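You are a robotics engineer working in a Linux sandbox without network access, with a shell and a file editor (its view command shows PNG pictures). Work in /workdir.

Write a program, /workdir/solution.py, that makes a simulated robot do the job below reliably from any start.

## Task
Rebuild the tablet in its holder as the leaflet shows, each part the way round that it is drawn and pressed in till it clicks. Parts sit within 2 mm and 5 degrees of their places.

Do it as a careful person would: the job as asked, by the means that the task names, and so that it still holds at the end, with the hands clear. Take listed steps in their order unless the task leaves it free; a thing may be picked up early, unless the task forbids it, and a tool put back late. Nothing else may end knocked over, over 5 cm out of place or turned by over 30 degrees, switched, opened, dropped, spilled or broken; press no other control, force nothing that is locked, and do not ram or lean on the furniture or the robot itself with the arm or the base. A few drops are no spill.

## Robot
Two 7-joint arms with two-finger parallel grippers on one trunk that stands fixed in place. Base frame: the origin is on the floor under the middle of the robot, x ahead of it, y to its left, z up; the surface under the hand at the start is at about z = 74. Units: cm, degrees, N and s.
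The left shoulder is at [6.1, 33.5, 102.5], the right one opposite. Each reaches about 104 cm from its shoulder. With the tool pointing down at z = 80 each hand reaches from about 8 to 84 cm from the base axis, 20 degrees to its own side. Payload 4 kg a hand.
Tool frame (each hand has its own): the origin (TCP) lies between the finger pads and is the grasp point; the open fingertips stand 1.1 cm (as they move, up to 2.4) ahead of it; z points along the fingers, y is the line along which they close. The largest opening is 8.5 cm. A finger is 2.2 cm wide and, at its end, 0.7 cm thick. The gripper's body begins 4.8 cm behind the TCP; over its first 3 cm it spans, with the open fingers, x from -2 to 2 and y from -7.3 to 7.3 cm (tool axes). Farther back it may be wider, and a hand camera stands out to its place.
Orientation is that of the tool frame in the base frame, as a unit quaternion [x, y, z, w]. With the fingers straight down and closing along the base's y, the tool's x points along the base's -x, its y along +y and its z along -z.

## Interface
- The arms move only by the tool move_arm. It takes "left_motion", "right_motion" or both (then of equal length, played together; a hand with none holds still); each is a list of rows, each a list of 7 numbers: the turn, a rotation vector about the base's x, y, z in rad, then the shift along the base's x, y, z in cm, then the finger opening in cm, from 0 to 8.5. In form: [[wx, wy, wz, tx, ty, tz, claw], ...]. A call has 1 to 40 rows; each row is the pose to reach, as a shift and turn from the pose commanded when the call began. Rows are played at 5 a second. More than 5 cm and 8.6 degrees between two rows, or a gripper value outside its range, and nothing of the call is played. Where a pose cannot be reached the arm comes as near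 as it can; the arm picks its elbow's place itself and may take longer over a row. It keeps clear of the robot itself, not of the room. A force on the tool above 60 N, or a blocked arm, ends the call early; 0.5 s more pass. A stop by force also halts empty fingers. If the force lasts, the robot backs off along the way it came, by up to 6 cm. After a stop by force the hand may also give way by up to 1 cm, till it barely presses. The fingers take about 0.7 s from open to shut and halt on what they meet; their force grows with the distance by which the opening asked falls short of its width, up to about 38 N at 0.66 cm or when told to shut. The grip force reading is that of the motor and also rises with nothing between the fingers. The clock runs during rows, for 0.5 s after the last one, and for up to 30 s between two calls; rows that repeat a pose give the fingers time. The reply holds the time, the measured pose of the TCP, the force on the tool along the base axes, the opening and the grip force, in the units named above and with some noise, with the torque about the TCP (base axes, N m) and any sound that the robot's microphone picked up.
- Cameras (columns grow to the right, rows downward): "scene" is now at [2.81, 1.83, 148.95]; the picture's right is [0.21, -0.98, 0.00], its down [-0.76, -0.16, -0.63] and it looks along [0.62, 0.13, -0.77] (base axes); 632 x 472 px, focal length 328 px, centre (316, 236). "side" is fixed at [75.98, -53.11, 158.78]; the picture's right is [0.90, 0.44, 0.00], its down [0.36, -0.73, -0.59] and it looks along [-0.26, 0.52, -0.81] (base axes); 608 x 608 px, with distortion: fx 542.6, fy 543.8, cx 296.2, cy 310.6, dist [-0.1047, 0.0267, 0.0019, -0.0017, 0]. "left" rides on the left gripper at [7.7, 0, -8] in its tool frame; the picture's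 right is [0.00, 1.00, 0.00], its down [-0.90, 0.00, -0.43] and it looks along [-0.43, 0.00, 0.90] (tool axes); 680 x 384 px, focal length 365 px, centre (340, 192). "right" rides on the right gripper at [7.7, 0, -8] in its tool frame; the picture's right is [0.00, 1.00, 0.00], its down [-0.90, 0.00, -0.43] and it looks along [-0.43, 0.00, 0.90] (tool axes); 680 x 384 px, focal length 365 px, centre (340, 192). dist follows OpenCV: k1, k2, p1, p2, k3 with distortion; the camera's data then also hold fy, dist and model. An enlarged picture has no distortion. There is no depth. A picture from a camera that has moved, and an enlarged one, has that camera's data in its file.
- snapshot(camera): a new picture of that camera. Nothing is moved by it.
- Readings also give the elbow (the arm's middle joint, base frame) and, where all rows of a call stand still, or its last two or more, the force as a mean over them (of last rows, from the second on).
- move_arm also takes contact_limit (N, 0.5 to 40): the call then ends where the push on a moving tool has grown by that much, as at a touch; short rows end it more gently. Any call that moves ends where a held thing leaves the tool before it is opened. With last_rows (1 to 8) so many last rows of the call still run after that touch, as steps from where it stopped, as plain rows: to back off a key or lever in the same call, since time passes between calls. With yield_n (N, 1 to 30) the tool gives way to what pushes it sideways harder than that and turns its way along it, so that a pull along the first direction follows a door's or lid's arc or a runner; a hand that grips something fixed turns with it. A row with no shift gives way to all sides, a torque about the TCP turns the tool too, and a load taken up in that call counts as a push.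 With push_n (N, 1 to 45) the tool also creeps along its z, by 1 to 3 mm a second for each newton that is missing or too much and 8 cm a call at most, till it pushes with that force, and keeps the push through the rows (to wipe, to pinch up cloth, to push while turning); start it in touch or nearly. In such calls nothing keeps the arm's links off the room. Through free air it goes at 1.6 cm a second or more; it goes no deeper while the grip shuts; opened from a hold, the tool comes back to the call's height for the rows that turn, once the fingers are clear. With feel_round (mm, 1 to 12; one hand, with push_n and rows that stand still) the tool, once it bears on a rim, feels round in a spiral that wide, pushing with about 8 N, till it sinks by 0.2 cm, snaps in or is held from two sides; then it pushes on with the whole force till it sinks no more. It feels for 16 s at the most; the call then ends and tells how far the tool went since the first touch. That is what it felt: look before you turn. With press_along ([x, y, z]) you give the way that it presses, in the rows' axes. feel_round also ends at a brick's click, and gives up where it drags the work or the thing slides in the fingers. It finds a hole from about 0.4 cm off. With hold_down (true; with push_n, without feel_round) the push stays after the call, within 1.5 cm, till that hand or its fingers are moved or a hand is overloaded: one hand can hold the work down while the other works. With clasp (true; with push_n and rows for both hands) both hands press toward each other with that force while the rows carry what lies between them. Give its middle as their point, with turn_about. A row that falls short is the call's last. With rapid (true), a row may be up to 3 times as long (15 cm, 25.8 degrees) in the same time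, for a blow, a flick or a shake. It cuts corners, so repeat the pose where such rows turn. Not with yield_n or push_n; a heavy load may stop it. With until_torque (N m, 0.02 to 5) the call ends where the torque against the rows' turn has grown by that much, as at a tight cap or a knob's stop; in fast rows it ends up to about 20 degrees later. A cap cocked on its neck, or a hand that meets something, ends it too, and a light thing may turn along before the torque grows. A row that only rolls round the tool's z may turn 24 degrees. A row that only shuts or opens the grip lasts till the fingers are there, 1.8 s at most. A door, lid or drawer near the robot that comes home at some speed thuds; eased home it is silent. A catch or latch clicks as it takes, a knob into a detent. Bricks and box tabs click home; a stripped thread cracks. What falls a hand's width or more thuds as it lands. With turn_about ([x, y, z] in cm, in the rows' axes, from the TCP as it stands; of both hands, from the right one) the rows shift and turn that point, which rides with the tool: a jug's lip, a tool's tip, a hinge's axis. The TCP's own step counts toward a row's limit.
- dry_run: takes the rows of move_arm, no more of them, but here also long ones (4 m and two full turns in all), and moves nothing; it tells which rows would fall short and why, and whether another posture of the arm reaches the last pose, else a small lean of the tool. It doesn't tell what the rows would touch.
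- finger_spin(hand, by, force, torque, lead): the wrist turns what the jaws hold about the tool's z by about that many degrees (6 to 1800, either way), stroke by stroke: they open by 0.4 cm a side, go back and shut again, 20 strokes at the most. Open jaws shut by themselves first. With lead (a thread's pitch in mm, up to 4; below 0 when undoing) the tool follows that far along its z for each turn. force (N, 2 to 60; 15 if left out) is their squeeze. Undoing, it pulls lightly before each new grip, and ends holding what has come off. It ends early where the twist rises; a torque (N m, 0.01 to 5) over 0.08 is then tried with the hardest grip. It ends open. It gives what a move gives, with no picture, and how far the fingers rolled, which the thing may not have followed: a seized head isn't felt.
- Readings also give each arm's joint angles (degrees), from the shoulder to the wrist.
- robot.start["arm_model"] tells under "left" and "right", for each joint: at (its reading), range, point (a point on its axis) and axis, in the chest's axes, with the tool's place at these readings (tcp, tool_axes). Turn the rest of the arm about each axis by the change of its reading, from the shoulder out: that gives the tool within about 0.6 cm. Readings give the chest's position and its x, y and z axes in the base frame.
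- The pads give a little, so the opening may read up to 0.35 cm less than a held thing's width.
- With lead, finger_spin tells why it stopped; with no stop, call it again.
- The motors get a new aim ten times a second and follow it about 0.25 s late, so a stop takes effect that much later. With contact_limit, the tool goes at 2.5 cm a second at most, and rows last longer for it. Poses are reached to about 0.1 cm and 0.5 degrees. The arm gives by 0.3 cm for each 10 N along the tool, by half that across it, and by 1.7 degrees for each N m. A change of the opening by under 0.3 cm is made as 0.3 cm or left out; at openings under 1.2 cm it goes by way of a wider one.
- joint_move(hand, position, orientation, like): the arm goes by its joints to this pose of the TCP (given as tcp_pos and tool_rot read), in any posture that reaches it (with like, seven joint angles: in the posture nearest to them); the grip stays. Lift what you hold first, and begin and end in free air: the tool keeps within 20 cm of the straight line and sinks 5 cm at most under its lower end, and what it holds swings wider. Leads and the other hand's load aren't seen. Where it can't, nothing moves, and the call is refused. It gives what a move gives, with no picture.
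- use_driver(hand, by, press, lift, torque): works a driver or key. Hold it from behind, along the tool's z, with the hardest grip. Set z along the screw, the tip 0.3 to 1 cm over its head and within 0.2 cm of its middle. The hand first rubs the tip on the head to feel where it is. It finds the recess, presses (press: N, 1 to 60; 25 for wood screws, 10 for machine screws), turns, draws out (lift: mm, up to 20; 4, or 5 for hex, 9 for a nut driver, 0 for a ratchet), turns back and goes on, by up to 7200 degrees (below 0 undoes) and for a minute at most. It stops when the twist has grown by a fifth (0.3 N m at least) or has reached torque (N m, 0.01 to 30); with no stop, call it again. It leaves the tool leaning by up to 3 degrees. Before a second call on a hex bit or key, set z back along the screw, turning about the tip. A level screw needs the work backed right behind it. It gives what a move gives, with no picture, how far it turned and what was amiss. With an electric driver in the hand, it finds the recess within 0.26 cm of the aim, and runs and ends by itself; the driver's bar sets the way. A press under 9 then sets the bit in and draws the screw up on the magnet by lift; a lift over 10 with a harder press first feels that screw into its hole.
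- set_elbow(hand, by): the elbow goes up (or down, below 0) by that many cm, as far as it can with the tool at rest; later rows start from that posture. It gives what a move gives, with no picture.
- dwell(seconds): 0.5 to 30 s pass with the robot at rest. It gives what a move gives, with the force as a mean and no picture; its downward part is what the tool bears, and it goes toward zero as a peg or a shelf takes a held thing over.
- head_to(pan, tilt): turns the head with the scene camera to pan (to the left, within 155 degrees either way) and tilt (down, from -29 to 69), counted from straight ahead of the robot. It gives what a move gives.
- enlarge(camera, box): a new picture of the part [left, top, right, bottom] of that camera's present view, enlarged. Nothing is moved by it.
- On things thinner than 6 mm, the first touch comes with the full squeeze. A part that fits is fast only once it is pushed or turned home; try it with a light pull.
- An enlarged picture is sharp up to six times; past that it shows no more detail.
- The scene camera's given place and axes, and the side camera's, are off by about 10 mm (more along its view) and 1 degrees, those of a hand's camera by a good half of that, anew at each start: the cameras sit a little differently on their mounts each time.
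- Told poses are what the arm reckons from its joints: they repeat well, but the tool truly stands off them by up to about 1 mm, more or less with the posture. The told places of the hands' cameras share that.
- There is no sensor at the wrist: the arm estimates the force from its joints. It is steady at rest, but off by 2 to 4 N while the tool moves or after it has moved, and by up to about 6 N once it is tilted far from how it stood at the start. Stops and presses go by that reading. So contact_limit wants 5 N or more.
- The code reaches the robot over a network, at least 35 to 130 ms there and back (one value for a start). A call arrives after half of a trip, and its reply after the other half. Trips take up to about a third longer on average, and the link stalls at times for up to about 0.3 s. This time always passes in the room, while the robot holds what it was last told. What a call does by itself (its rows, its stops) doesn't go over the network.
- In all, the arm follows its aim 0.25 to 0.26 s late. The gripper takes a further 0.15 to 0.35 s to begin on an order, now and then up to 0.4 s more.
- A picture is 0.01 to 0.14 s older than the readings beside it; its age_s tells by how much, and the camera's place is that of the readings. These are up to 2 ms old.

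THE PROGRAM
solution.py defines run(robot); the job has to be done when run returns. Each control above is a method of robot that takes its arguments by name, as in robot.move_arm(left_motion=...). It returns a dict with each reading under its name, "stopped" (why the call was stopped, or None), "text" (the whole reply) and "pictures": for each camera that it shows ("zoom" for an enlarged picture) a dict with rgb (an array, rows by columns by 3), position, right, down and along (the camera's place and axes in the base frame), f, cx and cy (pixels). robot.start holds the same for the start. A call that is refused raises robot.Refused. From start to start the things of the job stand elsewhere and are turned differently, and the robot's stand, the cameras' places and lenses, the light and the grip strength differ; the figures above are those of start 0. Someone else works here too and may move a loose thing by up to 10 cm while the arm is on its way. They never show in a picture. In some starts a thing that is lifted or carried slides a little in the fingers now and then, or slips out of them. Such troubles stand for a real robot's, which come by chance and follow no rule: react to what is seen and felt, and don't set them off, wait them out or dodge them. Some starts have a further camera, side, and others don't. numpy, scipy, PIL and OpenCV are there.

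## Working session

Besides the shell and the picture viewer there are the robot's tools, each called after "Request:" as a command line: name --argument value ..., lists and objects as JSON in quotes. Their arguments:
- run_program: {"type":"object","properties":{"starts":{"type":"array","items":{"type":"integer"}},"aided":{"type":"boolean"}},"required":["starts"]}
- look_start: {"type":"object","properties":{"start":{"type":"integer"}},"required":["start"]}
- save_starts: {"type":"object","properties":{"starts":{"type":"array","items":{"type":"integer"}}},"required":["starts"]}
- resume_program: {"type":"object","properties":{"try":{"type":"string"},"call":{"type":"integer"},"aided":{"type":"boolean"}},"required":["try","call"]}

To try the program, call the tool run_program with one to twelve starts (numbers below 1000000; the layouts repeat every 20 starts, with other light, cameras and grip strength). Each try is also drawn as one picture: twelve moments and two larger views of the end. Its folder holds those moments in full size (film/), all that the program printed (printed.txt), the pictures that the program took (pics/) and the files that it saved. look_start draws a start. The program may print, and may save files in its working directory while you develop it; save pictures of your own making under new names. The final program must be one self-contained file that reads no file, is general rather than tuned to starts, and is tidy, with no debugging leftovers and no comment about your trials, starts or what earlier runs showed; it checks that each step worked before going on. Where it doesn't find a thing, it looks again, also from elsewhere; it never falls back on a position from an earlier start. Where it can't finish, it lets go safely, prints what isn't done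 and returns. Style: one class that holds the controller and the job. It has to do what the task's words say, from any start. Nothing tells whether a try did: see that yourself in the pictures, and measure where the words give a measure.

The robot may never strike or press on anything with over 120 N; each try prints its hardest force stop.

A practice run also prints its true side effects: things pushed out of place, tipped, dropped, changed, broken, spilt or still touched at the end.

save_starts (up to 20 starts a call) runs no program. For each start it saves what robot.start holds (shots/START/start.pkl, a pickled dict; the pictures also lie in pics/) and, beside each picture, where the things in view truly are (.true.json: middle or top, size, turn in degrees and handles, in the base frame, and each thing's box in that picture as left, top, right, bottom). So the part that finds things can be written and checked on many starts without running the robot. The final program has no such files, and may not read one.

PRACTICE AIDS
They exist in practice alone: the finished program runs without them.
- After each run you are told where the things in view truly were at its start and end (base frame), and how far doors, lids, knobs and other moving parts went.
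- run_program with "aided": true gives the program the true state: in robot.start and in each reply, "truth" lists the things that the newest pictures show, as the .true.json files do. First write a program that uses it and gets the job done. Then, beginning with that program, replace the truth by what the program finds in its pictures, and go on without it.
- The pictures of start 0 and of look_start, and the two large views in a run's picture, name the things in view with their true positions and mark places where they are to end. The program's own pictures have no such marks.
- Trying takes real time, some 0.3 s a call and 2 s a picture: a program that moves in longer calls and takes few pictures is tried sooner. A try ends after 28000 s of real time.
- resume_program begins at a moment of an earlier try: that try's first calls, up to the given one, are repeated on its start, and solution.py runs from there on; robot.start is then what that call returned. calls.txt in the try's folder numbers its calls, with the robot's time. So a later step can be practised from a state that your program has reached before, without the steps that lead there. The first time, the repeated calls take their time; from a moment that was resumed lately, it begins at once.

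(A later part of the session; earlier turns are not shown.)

```bash
cd /workdir && ls -la . src dev runs | head -100
```

```text
.:
total 88
drwxr-xr-x  8 agent agent  4096 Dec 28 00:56 .
drwxr-xr-x 22 root  root   4096 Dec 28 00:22 ..
drwxr-xr-x  2 agent agent  4096 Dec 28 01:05 dev
drwxr-xr-x  2 agent agent  4096 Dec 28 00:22 pics
drwxr-xr-x 16 agent agent  4096 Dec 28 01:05 runs
drwxr-xr-x 22 agent agent  4096 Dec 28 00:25 shots
-rw-r--r--  1 agent agent 45430 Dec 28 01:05 solution.py
drwxr-xr-x  2 agent agent  4096 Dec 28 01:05 src
drwxr-xr-x  3 agent agent  4096 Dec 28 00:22 start0

dev:
total 12776
drwxr-xr-x 2 agent agent    4096 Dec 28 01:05 .
drwxr-xr-x 8 agent agent    4096 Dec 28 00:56 ..
-rw-r--r-- 1 agent agent 2341292 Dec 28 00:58 a.png
-rw-r--r-- 1 agent agent  633484 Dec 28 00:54 b.png
-rw-r--r-- 1 agent agent    2010 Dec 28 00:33 ba.py
-rw-r--r-- 1 agent agent    3311 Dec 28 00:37 base.py
-rw-r--r-- 1 agent agent 1527643 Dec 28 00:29 big.png
-rw-r--r-- 1 agent agent     300 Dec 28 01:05 build.py
-rw-r--r-- 1 agent agent     176 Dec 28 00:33 cam0_left.npy
-rw-r--r-- 1 agent agent     176 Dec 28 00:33 cam0_right.npy
-rw-r--r-- 1 agent agent 1139119 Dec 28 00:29 cover.png
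-rw-r--r-- 1 agent agent    3980 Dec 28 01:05 debug.py
-rw-r--r-- 1 agent agent    1468 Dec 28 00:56 lib.py
-rw-r--r-- 1 agent agent     861 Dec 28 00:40 m.py
-rw-r--r-- 1 agent agent    1066 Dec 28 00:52 meas.py
-rw-r--r-- 1 agent agent     656 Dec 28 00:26 sheet.py
-rw-r--r-- 1 agent agent     605 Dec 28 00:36 show.py
-rw-r--r-- 1 agent agent 3045355 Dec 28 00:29 small.png
-rw-r--r-- 1 agent agent 1529508 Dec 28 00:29 small_side.png
-rw-r--r-- 1 agent agent    2350 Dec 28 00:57 t1.py
-rw-r--r-- 1 agent agent     510 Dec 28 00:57 t2.py
-rw-r--r-- 1 agent agent    1370 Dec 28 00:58 t3.py
-rw-r--r-- 1 agent agent 2774299 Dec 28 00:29 tablet.png
-rw-r--r-- 1 agent agent     847 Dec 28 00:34 top.py
-rw-r--r-- 1 agent agent    2143 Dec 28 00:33 v.py
-rw-r--r-- 1 agent agent    1303 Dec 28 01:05 views.py

runs:
total 64
drwxr-xr-x 16 agent agent 4096 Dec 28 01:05 .
drwxr-xr-x  8 agent agent 4096 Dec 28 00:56 ..
drwxr-xr-x  4 agent agent 4096 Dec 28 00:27 002_start0
drwxr-xr-x  4 agent agent 4096 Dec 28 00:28 003_start0
drwxr-xr-x  4 agent agent 4096 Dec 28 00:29 004_start0
drwxr-xr-x  4 agent agent 4096 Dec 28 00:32 005_start0
drwxr-xr-x  4 agent agent 4096 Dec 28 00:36 006_start0
drwxr-xr-x  4 agent agent 4096 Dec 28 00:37 007_start0
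drwxr-xr-x  4 agent agent 4096 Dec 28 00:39 008_start0
drwxr-xr-x  4 agent agent 4096 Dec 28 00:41 009_start0
drwxr-xr-x  4 agent agent 4096 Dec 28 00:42 010_start0
drwxr-xr-x  4 agent agent 4096 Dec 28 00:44 011_start16
drwxr-xr-x  4 agent agent 4096 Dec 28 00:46 012_start0
drwxr-xr-x  4 agent agent 4096 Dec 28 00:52 013_start0
drwxr-xr-x  4 agent agent 4096 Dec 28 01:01 014_start0
drwxr-xr-x  4 agent agent 4096 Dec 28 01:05 015_start4

src:
total 56
drwxr-xr-x 2 agent agent  4096 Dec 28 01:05 .
drwxr-xr-x 8 agent agent  4096 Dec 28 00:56 ..
-rw-r--r-- 1 agent agent  2612 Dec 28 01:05 a_models.py
-rw-r--r-- 1 agent agent 11062 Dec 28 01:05 b_vision.py
-rw-r--r-- 1 agent agent  4518 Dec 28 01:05 b_zparts.py
-rw-r--r-- 1 agent agent 23258 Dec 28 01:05 c_job.py
```

```bash
cd /workdir && cat src/a_models.py src/b_vision.py
```

```text
"""Rebuilds a tablet in its holder with two arms that are guided by their hand cameras.

Lengths are in cm, angles in degrees and poses are 4x4 matrices. A thing's own frame has
u to the right and v up as the leaflet draws it, and its origin under its middle.
"""
import itertools
from types import SimpleNamespace as Record

import cv2
import numpy as np
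from scipy.optimize import least_squares
from scipy.spatial.transform import Rotation


# ---------------------------------------------------------------- poses

def shift(x=0.0, y=0.0, z=0.0):
    pose = np.eye(4)
    pose[:3, 3] = x, y, z
    return pose


def turn(x=0.0, y=0.0, z=0.0):
    pose = np.eye(4)
    pose[:3, :3] = Rotation.from_rotvec([x, y, z], degrees=True).as_matrix()
    return pose


def from_vector(vector):
    return shift(*vector[:3]) @ turn(*vector[3:])


def to_vector(pose):
    return np.r_[pose[:3, 3], Rotation.from_matrix(pose[:3, :3]).as_rotvec(degrees=True)]


def carry_points(pose, points):
    return np.asarray(points, float) @ pose[:3, :3].T + pose[:3, 3]


def yaw_of(pose):
    return np.degrees(np.arctan2(pose[1, 0], pose[0, 0]))


def tilt_of(pose):
    return np.degrees(np.arccos(np.clip(pose[2, 2], -1, 1)))


def levelled(pose, height=None):
    return shift(*pose[:2, 3], pose[2, 3] if height is None else height) @ turn(z=yaw_of(pose))


inverse, norm = np.linalg.inv, np.linalg.norm


# ---------------------------------------------------------------- what the things look like

SILVER, GREY, DARK, BLACK = (195, 197, 200), (130, 131, 136), (65, 65, 68), (25, 25, 28)
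GOLD, ORANGE, RED, CREAM = (215, 175, 75), (205, 125, 45), (195, 55, 50), (225, 220, 205)
BLUE, NAVY, GREEN, TEAL = (55, 88, 170), (40, 48, 85), (50, 122, 75), (65, 135, 115)


def box(u, v, width, depth, top, colour, corner=0.0, foot=None):
    """A rounded rectangle at the height `top`; with `foot` it has sides that reach down to there."""
    return Record(middle=np.array([u, v]), half=np.array([width, depth]) / 2, top=top,
                  colour=colour, corner=corner, foot=foot)


def disc(u, v, radius, top, colour, foot=None):
    return box(u, v, 2 * radius, 2 * radius, top, colour, radius, foot)


def shield_shapes(width):
    holes = [disc(u * (width / 2 - 0.4), v, 0.06, 0.4, DARK) for u in (-1, 1) for v in (-0.6, 0.6)]
    return [box(0, 0, width, 2.0, 0.4, SILVER, 0.08, 0)] + holes


def camera_shapes(width, body, top, colour):
    return [box(0, 0, width, width, body, colour, 0.1, 0), disc(0, 0, 0.42 * width, top, DARK),
            disc(0, 0, 0.26 * width, top, NAVY), disc(0, 0, 0.105 * width, top, BLACK)]


# ---------------------------------------------------------------- pictures

def outline(shape, spacing):
    """Points along a shape's edge and their outward normals."""
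    points, normals = [], []
    inner = shape.half - shape.corner
    for quarter, sign in enumerate(np.array([(1, 1), (-1, 1), (-1, -1), (1, -1)])):
        axis = quarter % 2
        count = int(round(2 * inner[1 - axis] / spacing))
        normal = np.eye(2)[axis] * sign
        for k in range(count):
            along = inner[1 - axis] * ((2 * k + 1) / count - 1)
            points.append(normal * shape.half + np.eye(2)[1 - axis] * along)
            normals.append(normal)
        count = int(np.ceil(1.5 * shape.corner / spacing))
        for k in range(count):
            angle = np.pi / 2 * (quarter + (k + 0.5) / count)
            normals.append(np.array([np.cos(angle), np.sin(angle)]))
            points.append(inner * sign + shape.corner * normals[-1])
    return shape.middle + np.reshape(points, (-1, 2)), np.reshape(normals, (-1, 2))


def outside(shape, points):
    """How far points lie outside a shape."""
    beyond = abs(points - shape.middle) - shape.half + shape.corner
    return norm(np.maximum(beyond, 0), axis=-1) + np.minimum(beyond.max(-1), 0) - shape.corner


def edges_of(shapes):
    """Rows of point, normal, whether the edge is a side's foot, and the step in colour across it."""
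    rows = []
    for index, shape in enumerate(shapes):
        under = [other for other in shapes[:index] if outside(other, shape.middle) < 0]
        step = np.log(np.add(under[-1].colour, 25) / np.add(shape.colour, 25)) if under else np.zeros(3)
        points, normals = outline(shape, 0.04 + 0.08 * np.sqrt(shape.half.sum()))
        bevel = 0.0 if shape.foot is None else 0.022
        rows += [[*(p - bevel * n), shape.top, *n, 0, 0, *step] for p, n in zip(points, normals)]
        if bevel:
            rows += [[*p, shape.foot + bevel, *n, 0, 1, *step] for p, n in zip(points, normals)]
    return np.array(rows)


def project(view, points):
    local = (np.asarray(points, float) - view.pose[:3, 3]) @ view.pose[:3, :3]
    return view.centre + view.f * local[..., :2] / np.maximum(local[..., 2:], 0.1)


def sample(image, pixels):
    pixels = (np.clip(pixels, -9, 9999) - 0.5).astype(np.float32)
    return cv2.remap(image, pixels[..., 0], pixels[..., 1], cv2.INTER_LINEAR)


def softened(view, place, size):
    """The picture, blurred by about `size` cm as seen at a place."""
    return cv2.GaussianBlur(view.rgb, (0, 0), max(0.5, size * view.f / norm(place - view.pose[:3, 3])))


def edge_profiles(views, edges, pose, reach):
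    """For each edge point in sight: the contrast along a line across it, and how the pose moves it."""
    contrasts, slopes = [np.zeros((0, 41))], [np.zeros((0, 6))]
    for view in views:
        rays = edges[:, :3] - carry_points(inverse(pose), view.pose[:3, 3])
        facing = -np.sum(rays * edges[:, 3:6], 1) / norm(rays, axis=1)
        clear = sample(view.clear, project(view, carry_points(pose, edges[:, :3]))[None])[0] > 0.99
        keep = clear & ((edges[:, 6] == 0) | (facing > 0.2))
        if not keep.any():
            continue
        points, normals, rays = edges[keep, :3], edges[keep, 3:6], rays[keep]
        lines = points[:, None] + normals[:, None] * (np.arange(-21, 22) * reach / 20)[:, None]
        blur = max(0.02, reach / 18)
        colours = sample(softened(view, pose[:3, 3], blur), project(view, carry_points(pose, lines)))
        steps = (colours[:, 2:] - colours[:, :-2]) / (colours.mean(axis=1, keepdims=True) + 25)
        contrast = norm(steps, axis=2) * max(blur, 0.8 * norm(rays, axis=1).mean() / view.f) / (reach / 10)
        wanted = edges[keep, None, 7:]
        alike = (np.sum(steps * wanted, 2) + 1e-9) / (norm(steps, axis=2) * norm(wanted, axis=2) + 1e-9)
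        contrast *= np.clip(1.3 * alike, 0.15, 1)
        seen = normals - np.outer(np.sum(normals * rays, 1) / rays[:, 2], [0, 0, 1])
        contrasts.append(contrast)
        slopes.append(np.c_[seen, np.radians(np.cross(points, seen))])
    return np.vstack(contrasts), np.vstack(slopes)


def guesses(views, edges, pose, reach, angle):
    """The few shifts and turns of a pose, in its own plane, that put its edges on the most contrast."""
    contrast, slopes = edge_profiles(views, edges, pose, reach)
    if len(contrast) < 12:
        return []
    angle = min(angle, 0.7 * reach / max(abs(slopes[:, 5]).max(), 1e-3))
    shifts = np.linspace(-0.8, 0.8, 25) * reach
    grid = np.array(list(itertools.product(shifts, shifts, np.linspace(-angle, angle, 13))))
    index = np.rint(grid @ slopes[:, [0, 1, 5]].T * 20 / reach).astype(int) + 21
    strength = np.pad(contrast / (contrast + 0.06), ((0, 0), (1, 1)), mode="mean")
    votes, best = strength[np.arange(len(strength)), np.clip(index, 0, 42)].sum(1), []
    enough = 0.8 * votes.max()
    while len(best) < 4 and votes.max() >= enough > 0:
        u, v, yaw = grid[votes.argmax()]
        best.append(pose @ shift(u, v) @ turn(z=yaw))
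        votes[np.hypot(grid[:, 0] - u, grid[:, 1] - v) < max(0.1, 0.2 * reach)] = 0
    return best


def refine(views, edges, pose, reach, expected, spread):
    """Pulls a pose onto the nearest edges. Gives it with the share of edge points that then match."""
    spread = np.maximum(spread, 1e-4)
    for span in [reach / 3 ** k for k in range(1, 4) if reach / 3 ** k > 0.15] + [0.12, 0.1]:
        contrast, slopes = edge_profiles(views, edges, pose, span)
        if len(contrast) < 12:
            return pose, 0.0
        offsets, rows, step = np.linspace(-span, span, 41), np.arange(len(contrast)), np.zeros(6)
        peaks = contrast[:, 1:-1] * (contrast[:, 1:-1] >= contrast[:, :-2]) * (contrast[:, 1:-1] > contrast[:, 2:])
        moved = to_vector(inverse(expected) @ pose)
        for width in np.array([0.4, 0.35, 0.3, 0.3, 0.3]) * span:
            near = np.exp(-0.5 * ((offsets[1:-1] - (slopes @ step)[:, None]) / (1.2 * width)) ** 2)
            best = (peaks * near).argmax(1) + 1
            before, peak, after = (contrast[rows, best + k] for k in (-1, 0, 1))
            between = np.clip((after - before) / (4 * peak - 2 * before - 2 * after + 1e-9), -1, 1)
            found = offsets[best] + between * span / 20
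            weight = peak / (peak + 0.06) / (1 + ((found - slopes @ step) / width) ** 2) / (0.5 * span) ** 2
            step = np.linalg.solve(slopes.T * weight @ slopes + np.diag(spread ** -2.0),
                                   slopes.T * weight @ found - moved / spread ** 2)
        pose = pose @ from_vector(step)
    return pose, np.mean((abs(found - slopes @ step) < 0.04) * np.minimum(peak / 0.05, 1))


def fit(views, edges, pose, reach, spread):
    """The pose within `reach` that lays a thing's edges on those in the pictures, and how well (0 to 1).

    `spread` says how uncertain each of the pose's six values is.
    """
    fits = [refine(views, edges, guess, reach, pose, spread)
            for guess in guesses(views, edges, pose, reach, 3 * spread[5])]
    return max(fits, key=lambda entry: entry[1], default=(pose, 0.0))


def at_height(view, pose, height):
    """The pose slid along its line of sight to another height."""
    ray = pose[:3, 3] - view.pose[:3, 3]
    return shift(*ray * (height - pose[2, 3]) / ray[2]) @ pose


def features(image):
    """Edge directions regardless of sign, and colour regardless of brightness."""
    light = np.log(cv2.GaussianBlur(image, (0, 0), 0.6) + 25)
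    gx, gy = (cv2.Sobel(light, cv2.CV_32F, *order, scale=1 / 8) for order in ((1, 0), (0, 1)))
    square = np.sum(gx * gx + gy * gy, 2)
    direction = np.dstack([np.sum(gx * gx - gy * gy, 2), np.sum(2 * gx * gy, 2)]) / (square + 0.01)[..., None]
    colour = np.dstack([light[..., 0] - light[..., 1], light[..., 2] - light[..., :2].mean(2)])
    return cv2.GaussianBlur(direction, (0, 0), 0.8), colour


def floor_grid(half, scale):
    u, v = (np.arange(-round(h * scale), round(h * scale) + 1) / scale for h in half)
    return np.dstack([*np.meshgrid(u, v), np.zeros((len(v), len(u)))])


def drawing(shapes, scale):
    """A thing's picture from above, and the mask of its footprint."""
    grid = floor_grid(shapes[0].half + 4 / scale, scale)[..., :2]
    image, covers = np.full((*grid.shape[:2], 3), GREY, np.float32), []
    for shape in shapes:
        covers.append(outside(shape, grid) * scale)
        image += (np.clip(0.5 - covers[-1], 0, 1)[..., None] * (shape.colour - image)).astype(np.float32)
    return image, (covers[0] < 2).astype(np.float32), (covers[0] < -1).astype(np.float32)


def search(views, shapes, middle, radius, span=360):
    """The likeliest level poses of a thing within `radius` of `middle`, as (score, pose), best first."""
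    size, top = norm(shapes[0].half), shapes[0].top
    scale = min(14.0, 26 / size ** 0.7)
    image, footprint, body = drawing(shapes, scale)
    direction, colour = features(image)
    direction, colour = direction * footprint[..., None], colour * body[..., None]
    grid = floor_grid([radius + size] * 2, scale) + [0, 0, top]
    images = [softened(view, middle, 0.35 / scale) for view in views]

    def match(picture, pattern):
        return cv2.matchTemplate(picture, np.ascontiguousarray(pattern), cv2.TM_CCORR)

    found = []
    for yaw in np.arange(0, min(span, 90), 10 if size < 2.5 else 5):
        frame = shift(*middle) @ turn(z=yaw)
        above, clear = np.zeros(grid.shape, np.float32), np.zeros(grid.shape[:2], np.float32)
        for view, rgb in zip(views, images):
            pixels = project(view, carry_points(frame, grid))
            fresh = (sample(view.clear, pixels) > 0.99) & (clear == 0)
            above[fresh], clear[fresh] = sample(rgb, pixels)[fresh], 1
        seen_direction, seen_colour = features(above)
        seen_direction *= cv2.erode(clear, np.ones((7, 7)))[..., None]
        for quarter in range(max(1, span // 90)):
            lines, tint, wide, inner = (np.rot90(a, -quarter) for a in (direction, colour, footprint, body))
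            energy = match(np.sum(seen_direction ** 2, 2), wide) + 0.1 * np.sum(lines ** 2)
            score = match(seen_direction, lines * (-1) ** quarter) / np.sqrt(energy * np.sum(lines ** 2))
            unlike = match(np.sum(seen_colour ** 2, 2), inner) - 2 * match(seen_colour, tint) + np.sum(tint ** 2)
            score -= 0.8 * np.sqrt(np.maximum(unlike, 0) / inner.sum()) / (1 + norm(tint) / np.sqrt(inner.sum()))
            for _ in range(4):
                _, value, _, spot = cv2.minMaxLoc(score)
                place = (np.array(spot) - (np.array(score.shape[::-1]) - 1) / 2) / scale
                found.append((value, frame @ shift(*place) @ turn(z=90 * quarter)))
                cv2.circle(score, spot, int(shapes[0].half.min() * scale) + 1, -9, -1)
    best = []
    for value, pose in sorted(found, key=lambda entry: -entry[0]):
        if all(norm(pose[:2, 3] - other[:2, 3]) > shapes[0].half.min() for _, other in best):
            best.append((value, pose))
    return best[:6]
```

```bash
cd /workdir && cat src/b_zparts.py dev/debug.py dev/build.py dev/views.py dev/lib.py
```

```text
# ---------------------------------------------------------------- the tablet and its parts

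def part(name, shapes, span=360, across="uv", low=0.12, presses=((0, 0),)):
    """`span`: the turn after which it looks the same; `across`: the axes along which the jaws may close;
    `low`: the fingertips' height over its foot when they hold it; `presses`: where to press it in."""
    return Record(name=name, shapes=shapes, edges=edges_of(shapes), span=span, across=across, low=low,
                  presses=presses, half=shapes[0].half, height=max(shape.top for shape in shapes))


BOARD = part("main board", [
    box(0, 0, 11.2, 2.6, 0.12, GREEN, 0.1), box(4.3, 0, 0.8, 1.6, 0.35, CREAM),
    box(-2.6, 0, 3.03, 1.63, 0.4, GOLD), box(-2.6, 0, 2.7, 1.3, 0.41, DARK),
    box(1.4, 0, 1.83, 1.63, 0.4, GOLD), box(1.4, 0, 1.5, 1.3, 0.41, DARK)],
    across="v", low=-0.12, presses=((-0.4, 0), (-2.6, 0), (1.4, 0)))
WIDE_SHIELD = part("wide shield", shield_shapes(3.4), 180)
SMALL_SHIELD = part("small shield", shield_shapes(2.2), 180, "v")
LARGE_CAMERA = part("large camera", camera_shapes(1.4, 0.48, 0.6, SILVER), 90, "u", 0.18)
SMALL_CAMERA = part("small camera", camera_shapes(1.0, 0.4, 0.5, GOLD), 90, "u", 0.15)
MOTOR = part("vibration motor", [disc(0, 0, 0.6, 0.4, SILVER, 0), disc(0, 0, 0.42, 0.4, RED)], 1)
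READER = part("card reader", [
    box(0, 0, 2.23, 1.43, 0.28, CREAM, 0.1, 0), box(0, 0, 2.02, 1.22, 0.38, SILVER),
    *[box(u, v, 0.5, 0.14, 0.4, DARK) for u in (-0.5, 0.5) for v in (-0.26, 0.26)]], 180, "v", 0.05)
ANTENNA = part("antenna", [
    box(0, 0, 2.4, 0.9, 0.4, ORANGE, 0.1, 0), *[box(0.3 * k, 0, 0.13, 0.66, 0.4, GOLD) for k in range(-3, 4)]],
    180, "v")
CHARGER = part("charging board", [
    box(0, 0, 2.4, 2.0, 0.12, BLUE, 0.1), box(-0.6, 0, 0.7, 1.9, 0.46, DARK),
    box(0.73, 0, 0.84, 0.84, 0.42, SILVER, 0.1)], across="v", low=0.0)
SOCKET = part("headphone socket", [
    box(0, 0, 1.6, 1.2, 0.55, BLUE, 0.1, 0), box(0.52, 0, 0.48, 1.08, 0.55, SILVER),
    *[box(u, 0, 0.16, 0.28, 0.55, GOLD) for u in (-0.6, -0.3, 0)]], low=0.26)
SPEAKER = part("loudspeaker", [
    box(0, 0, 2.2, 3.0, 0.6, DARK, 0.25, 0), box(0, 0, 1.8, 2.6, 0.6, GREY, 0.25)], 180, "u", 0.28)
BATTERY = part("battery", [
    box(0, 0, 5.42, 7.42, 0.46, DARK, 0.1, 0.04), box(0, 3.22, 5.26, 0.82, 0.5, GOLD),
    box(0, -2.52, 3.0, 1.22, 0.5, SILVER)], across="u", low=0.1, presses=((0, 0), (0, 2), (0, -2)))
PLATE = part("white plate", [
    box(0, 0, 9.0, 2.6, 0.4, CREAM, 0.3, 0), *[box(0.4 * k, 0, 0.12, 1.8, 0.4, GREY) for k in range(-3, 4)]],
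    180, "v", 0.08, ((0, 0), (-3, 0), (3, 0)))
WINDOW = part("camera window", [box(0, 0, 2.0, 2.0, 0.4, SILVER, 0.4, 0), disc(0, 0, 0.7, 0.4, BLACK)], 90)
COVER = part("back cover", [  # its origin lies on its upper face
    box(0, 0, 20.36, 12.56, -0.05, TEAL, 0.9), disc(-8, 4.4, 0.6, 0, DARK),
    box(0, -2.2, 8.8, 2.4, 0, (55, 105, 92))])

POCKETS = [(BOARD, -0.8, 4.2), (LARGE_CAMERA, -8, 4.4), (SMALL_CAMERA, 6, 4.5), (MOTOR, -8, -0.5),
           (READER, -8, 1.9), (ANTENNA, 8, -0.9), (CHARGER, 8.2, 1.6), (SOCKET, 8.4, 4.5),
           (SPEAKER, -8, -3.8), (SPEAKER, 8, -3.8), (BATTERY, -3.1, -1.5), (BATTERY, 3.1, -1.5)]
FLOOR = box(0, 0, 19.8, 12.0, 0, (150, 152, 152), 0.6)
TRACES = [box(u, -0.7, 0.25, 6.0, 0, ORANGE) for u in (-6.4, 6.4)]
MARKS = [box(u, v, 0.53, 0.28, 0, GOLD) for _, u, v in POCKETS]
SCREWS = [disc(u, v, 0.15, 0.02, (230, 230, 230))
          for u, v in ((-6.6, 1), (-9.3, 0.4), (-6.6, -5.2), (0, -5.6), (6.6, -5.2), (6.4, 3), (9.4, 3.3))]
TABLET = part("tablet", [
    box(0, 0, 21.2, 13.4, 0, ORANGE), box(0, 0, 20.4, 12.6, 0.37, DARK, 0.9), FLOOR, *TRACES,
    *[box(u, v, *(2 * p.half + rim), 0, colour) for p, u, v in POCKETS for rim, colour in ((0.3, DARK), (0, GREY))],
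    *MARKS])
TABLET.edges = edges_of([FLOOR, *TRACES, *MARKS, *SCREWS])[len(edges_of([FLOOR])):]
TABLET.edges = TABLET.edges[(abs(abs(TABLET.edges[:, 0]) - 6.4) > 0.1) | (abs(TABLET.edges[:, 4]) < 0.99)]

# The leaflet's steps: a part, what it goes into, and its place there.
STEPS = [(thing, TABLET, shift(u, v)) for thing, u, v in POCKETS]
STEPS[1:1] = [(WIDE_SHIELD, BOARD, shift(-2.6, 0, 0.12)), (SMALL_SHIELD, BOARD, shift(1.4, 0, 0.12))]
STEPS += [(COVER, TABLET, shift(z=0.87)), (PLATE, COVER, shift(0, -2.2)), (WINDOW, COVER, shift(-8, 4.4))]

PEDESTAL, MAT, TABLE = -0.45, -1.65, -1.95  # where loose parts lie, from the tablet's floor
DETENT = 0.1                                # a part lies this high in its place until it is pressed in


# ======== development hooks ========
import time as _time, pickle as _pickle
np.set_printoptions(precision=2, suppress=True, linewidth=220)
_LOG = open("log.txt", "w"); _VIEWS = []; _J = [None]
def log(*a):
    print("%6.1f" % _J[0].reply["time_s"], *a, file=_LOG); _LOG.flush()
def _v(p): return to_vector(p).round(2)
def _wrap(name, after):
    orig = getattr(Rebuild, name)
    def f(self, *a, **k):
        try: r = orig(self, *a, **k)
        except Setback as e:
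            log("  !!", name, e); raise
        after(self, r, *a, **k); return r
    setattr(Rebuild, name, f)
_init = Rebuild.__init__
def _i(self, robot): _init(self, robot); _J[0] = self
Rebuild.__init__ = _i
_fit = fit
def fit(views, edges, pose, reach, spread):
    r = _fit(views, edges, pose, reach, spread)
    for v in views[-1:]:
        if getattr(v, "best", (0, 0, -1))[2] < r[1] or len(views) > 1: v.best = (edges, r[0], r[1], pose)
    return r
def _look(self, v, hand, thing=None, pose=None, margin=0):
    import inspect
    v.tag = "%d %s %s %s" % (len(_VIEWS), inspect.stack()[2].function, hand.name[0], thing.name if thing else ""); v.t = self.reply["time_s"]
    _VIEWS.append(v)
    for o in _VIEWS[-40:-39]: o.rgb = o.rgb.astype(np.uint8); o.clear = o.clear.astype(np.uint8)
_wrap("look", _look)
def _play(self, r, hand, rows, **k):
    t = self.reply["text"]; extra = [l for l in t.split("\n") if not l.startswith(("left", "right", "time", "chest", "head"))]
    if extra: log("   text:", [e[:200] for e in extra])
    if VERBOSE:
        import inspect
        fn = [s.function for s in inspect.stack()[2:5] if s.function not in ("f", "move", "travel")][:1]
        log("     ", fn, hand.name[0], "err", self.tool(hand)[:3, 3] - hand.aim[:3, 3], "F", self.force(hand), "w", self.width(hand), self.reply[hand.name + "_grip_force"], "q", np.round(self.reply[hand.name + "_joint angles"]).astype(int))
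VERBOSE = True
_wrap("play", _play)
_wrap("find_tablet", lambda s, r: log("tablet", _v(s.poses["tablet"])))
_wrap("calibrate", lambda s, r, h: log("eye", h.name, _v(h.eye), "tablet", _v(s.poses["tablet"])))
_se = Rebuild.solve_eye
def _solve(hand, sightings, tablet, floor=None):
    r = _se(hand, sightings, tablet, floor)
    if len(sightings) >= 5 or floor: log("  solve", _v(hand.eye), _v(r), floor)
    if floor:
        for t, s in sightings: log("      res", _v(inverse(r) @ t @ hand.eye @ s))
    return r
Rebuild.solve_eye = staticmethod(_solve)
_wrap("survey", lambda s, r, p, things: log("survey", p, {t.name: [(_v(q)[[0, 1, 2, 5]]).tolist() for q in s.loose[t.name]] for t in things}))
_wrap("plan", lambda s, r, t, p, g, *a: log("PLAN", t.name, r and (r.hand.name, "cost %.1f" % r.cost, "w", r.width, "post", s.posture(r.hand, g @ r.grip)[0][3:])))
_wrap("measure", lambda s, r, h, t, p, o: log("  measured", _v(r), "z-floor %.2f" % (r[2, 3] - s.floor), "match %.2f" % _VIEWS[-1].best[2]))
_wrap("pick", lambda s, r, t, p, plan: log("  held", _v(plan.grip @ r), "match %.2f" % _VIEWS[-1].best[2], "w", s.width(plan.hand)))
_wrap("in_hand", lambda s, r, h, t, held: log("  slid", _v(inverse(held) @ r), "match %.2f" % _VIEWS[-1].best[2]))
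_wrap("refresh", lambda s, r, h, b: log("  refresh", _v(inverse(s.poses[b.name]) @ r), "match %.2f" % _VIEWS[-1].best[2]))
_wrap("check", lambda s, r, h, t, p: log("  CHECK", _v(inverse(p) @ r[2]), "match %.2f" % _VIEWS[-1].best[2]))
_wrap("press", lambda s, r, *a: log("  PRESS", r))
_run = run
def run(robot):
    t0 = _time.time()
    try: _run(robot)
    finally:
        log("real", _time.time() - t0, "cpu", _time.process_time(), "views", len(_VIEWS))
        out = []
        for v in _VIEWS:
            d = dict(vars(v)); d.pop("rgb8", None); d["rgb"] = cv2.imencode(".jpg", v.rgb.astype(np.uint8), [1, 97, cv2.IMWRITE_JPEG_SAMPLING_FACTOR, cv2.IMWRITE_JPEG_SAMPLING_FACTOR_444])[1]; d["clear"] = cv2.imencode(".png", v.clear.astype(np.uint8))[1]
            out.append(d)
        _pickle.dump(out, open("views.pkl", "wb"))
import glob,sys
s=''.join(open(f).read() for f in sorted(glob.glob('/workdir/src/*.py')))
if 'final' not in sys.argv: s+=open('/workdir/dev/debug.py').read()
for f in sys.argv[1:]:
    if f.endswith('.py'): s+=open(f).read()
open('/workdir/solution.py','w').write(s); compile(s,'solution.py','exec')
# usage: views.py RUN COLS SCALE  index|a-b|word ...
exec(open('/workdir/dev/lib.py').read())
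def load(run):
    run=sorted(glob.glob('/workdir/runs/*'))[-1] if run=='-' else glob.glob('/workdir/runs/%03d_*'%int(run))[0]
    V=[Record(**d) for d in pickle.load(open(run+'/views.pkl','rb'))]
    return V
def unpack(v):
    if v.rgb.ndim<3: v.rgb=cv2.imdecode(v.rgb,1).astype(np.float32); v.clear=cv2.imdecode(v.clear,0).astype(np.float32)
    return v
if __name__=='__main__':
    V=load(sys.argv[1]); cols=int(sys.argv[2]); k=float(sys.argv[3]); sel=[]
    for a in sys.argv[4:]:
        if a.isdigit(): sel.append(V[int(a)])
        elif a[0].isdigit(): i,j=map(int,a.split('-')); sel+=V[i:j+1]
        else: sel+=[v for v in V if all(w in v.tag for w in a.split('+'))]
    ims=[]
    for v in sel:
        unpack(v); im=cv2.resize(v.rgb.astype(np.uint8),None,fx=k,fy=k,interpolation=cv2.INTER_AREA if k<1 else cv2.INTER_CUBIC)
        cs,_=cv2.findContours(cv2.resize(v.clear,im.shape[1::-1]).astype(np.uint8),cv2.RETR_LIST,cv2.CHAIN_APPROX_SIMPLE); cv2.drawContours(im,cs,-1,(0,160,0),1)
        if hasattr(v,'best'): overlay(v,v.best[0],v.best[1],k,im=im)
        cv2.putText(im,v.tag+(' %.2f'%v.best[2] if hasattr(v,'best') else ''),(3,14),0,0.45,(255,255,0),1); ims.append(im)
    tile(ims,cols)
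import pickle, json, glob, time, sys, os
src=''.join(open(f).read() for f in sorted(glob.glob('/workdir/src/[ab]_*.py')))
exec(compile(src,'src','exec'))
np.set_printoptions(precision=3,suppress=True,linewidth=200)
def mkview(p,c=np.zeros(6),hide=True):
    R=np.array([p['right'],p['down'],p['along']],float).T; u,_,vt=np.linalg.svd(R)
    T=np.eye(4); T[:3,:3]=u@vt; T[:3,3]=p['position']; T=T@from_vector(np.r_[c[:3],np.degrees(c[3:])])
    clear=np.zeros(p['rgb'].shape[:2],np.float32); clear[3:-3,3:-3]=1
    if hide and p['f']<370: clear[240:,:245]=0; clear[240:,435:]=0
    return Record(rgb=p['rgb'].astype(np.float32),pose=T,f=p['f'],centre=np.array([p['cx'],p['cy']]),clear=clear)
def overlay(view,edges,pose,k=1,col=(255,0,255),im=None):
    if im is None: im=cv2.resize(np.clip(view.rgb,0,255).astype(np.uint8),None,fx=k,fy=k,interpolation=cv2.INTER_CUBIC)
    rays=edges[:,:3]-carry_points(inverse(pose),view.pose[:3,3]); facing=-np.sum(rays*edges[:,3:6],1)/norm(rays,axis=1)
    for p in project(view,carry_points(pose,edges[(edges[:,6]==0)|(facing>0.2),:3])):
        cv2.circle(im,(int((p[0]*k-.5)*16),int((p[1]*k-.5)*16)),12,col,-1,cv2.LINE_AA,4)
    return im
def tile(ims,cols,f='/workdir/dev/a.png'):
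    ims=list(ims)
    while len(ims)%cols: ims.append(ims[0]*0)
    cv2.imwrite(f,np.vstack([np.hstack(ims[i:i+cols]) for i in range(0,len(ims),cols)])[...,::-1])
cL=np.load('/workdir/dev/cam0_left.npy'); cR=np.load('/workdir/dev/cam0_right.npy')
```

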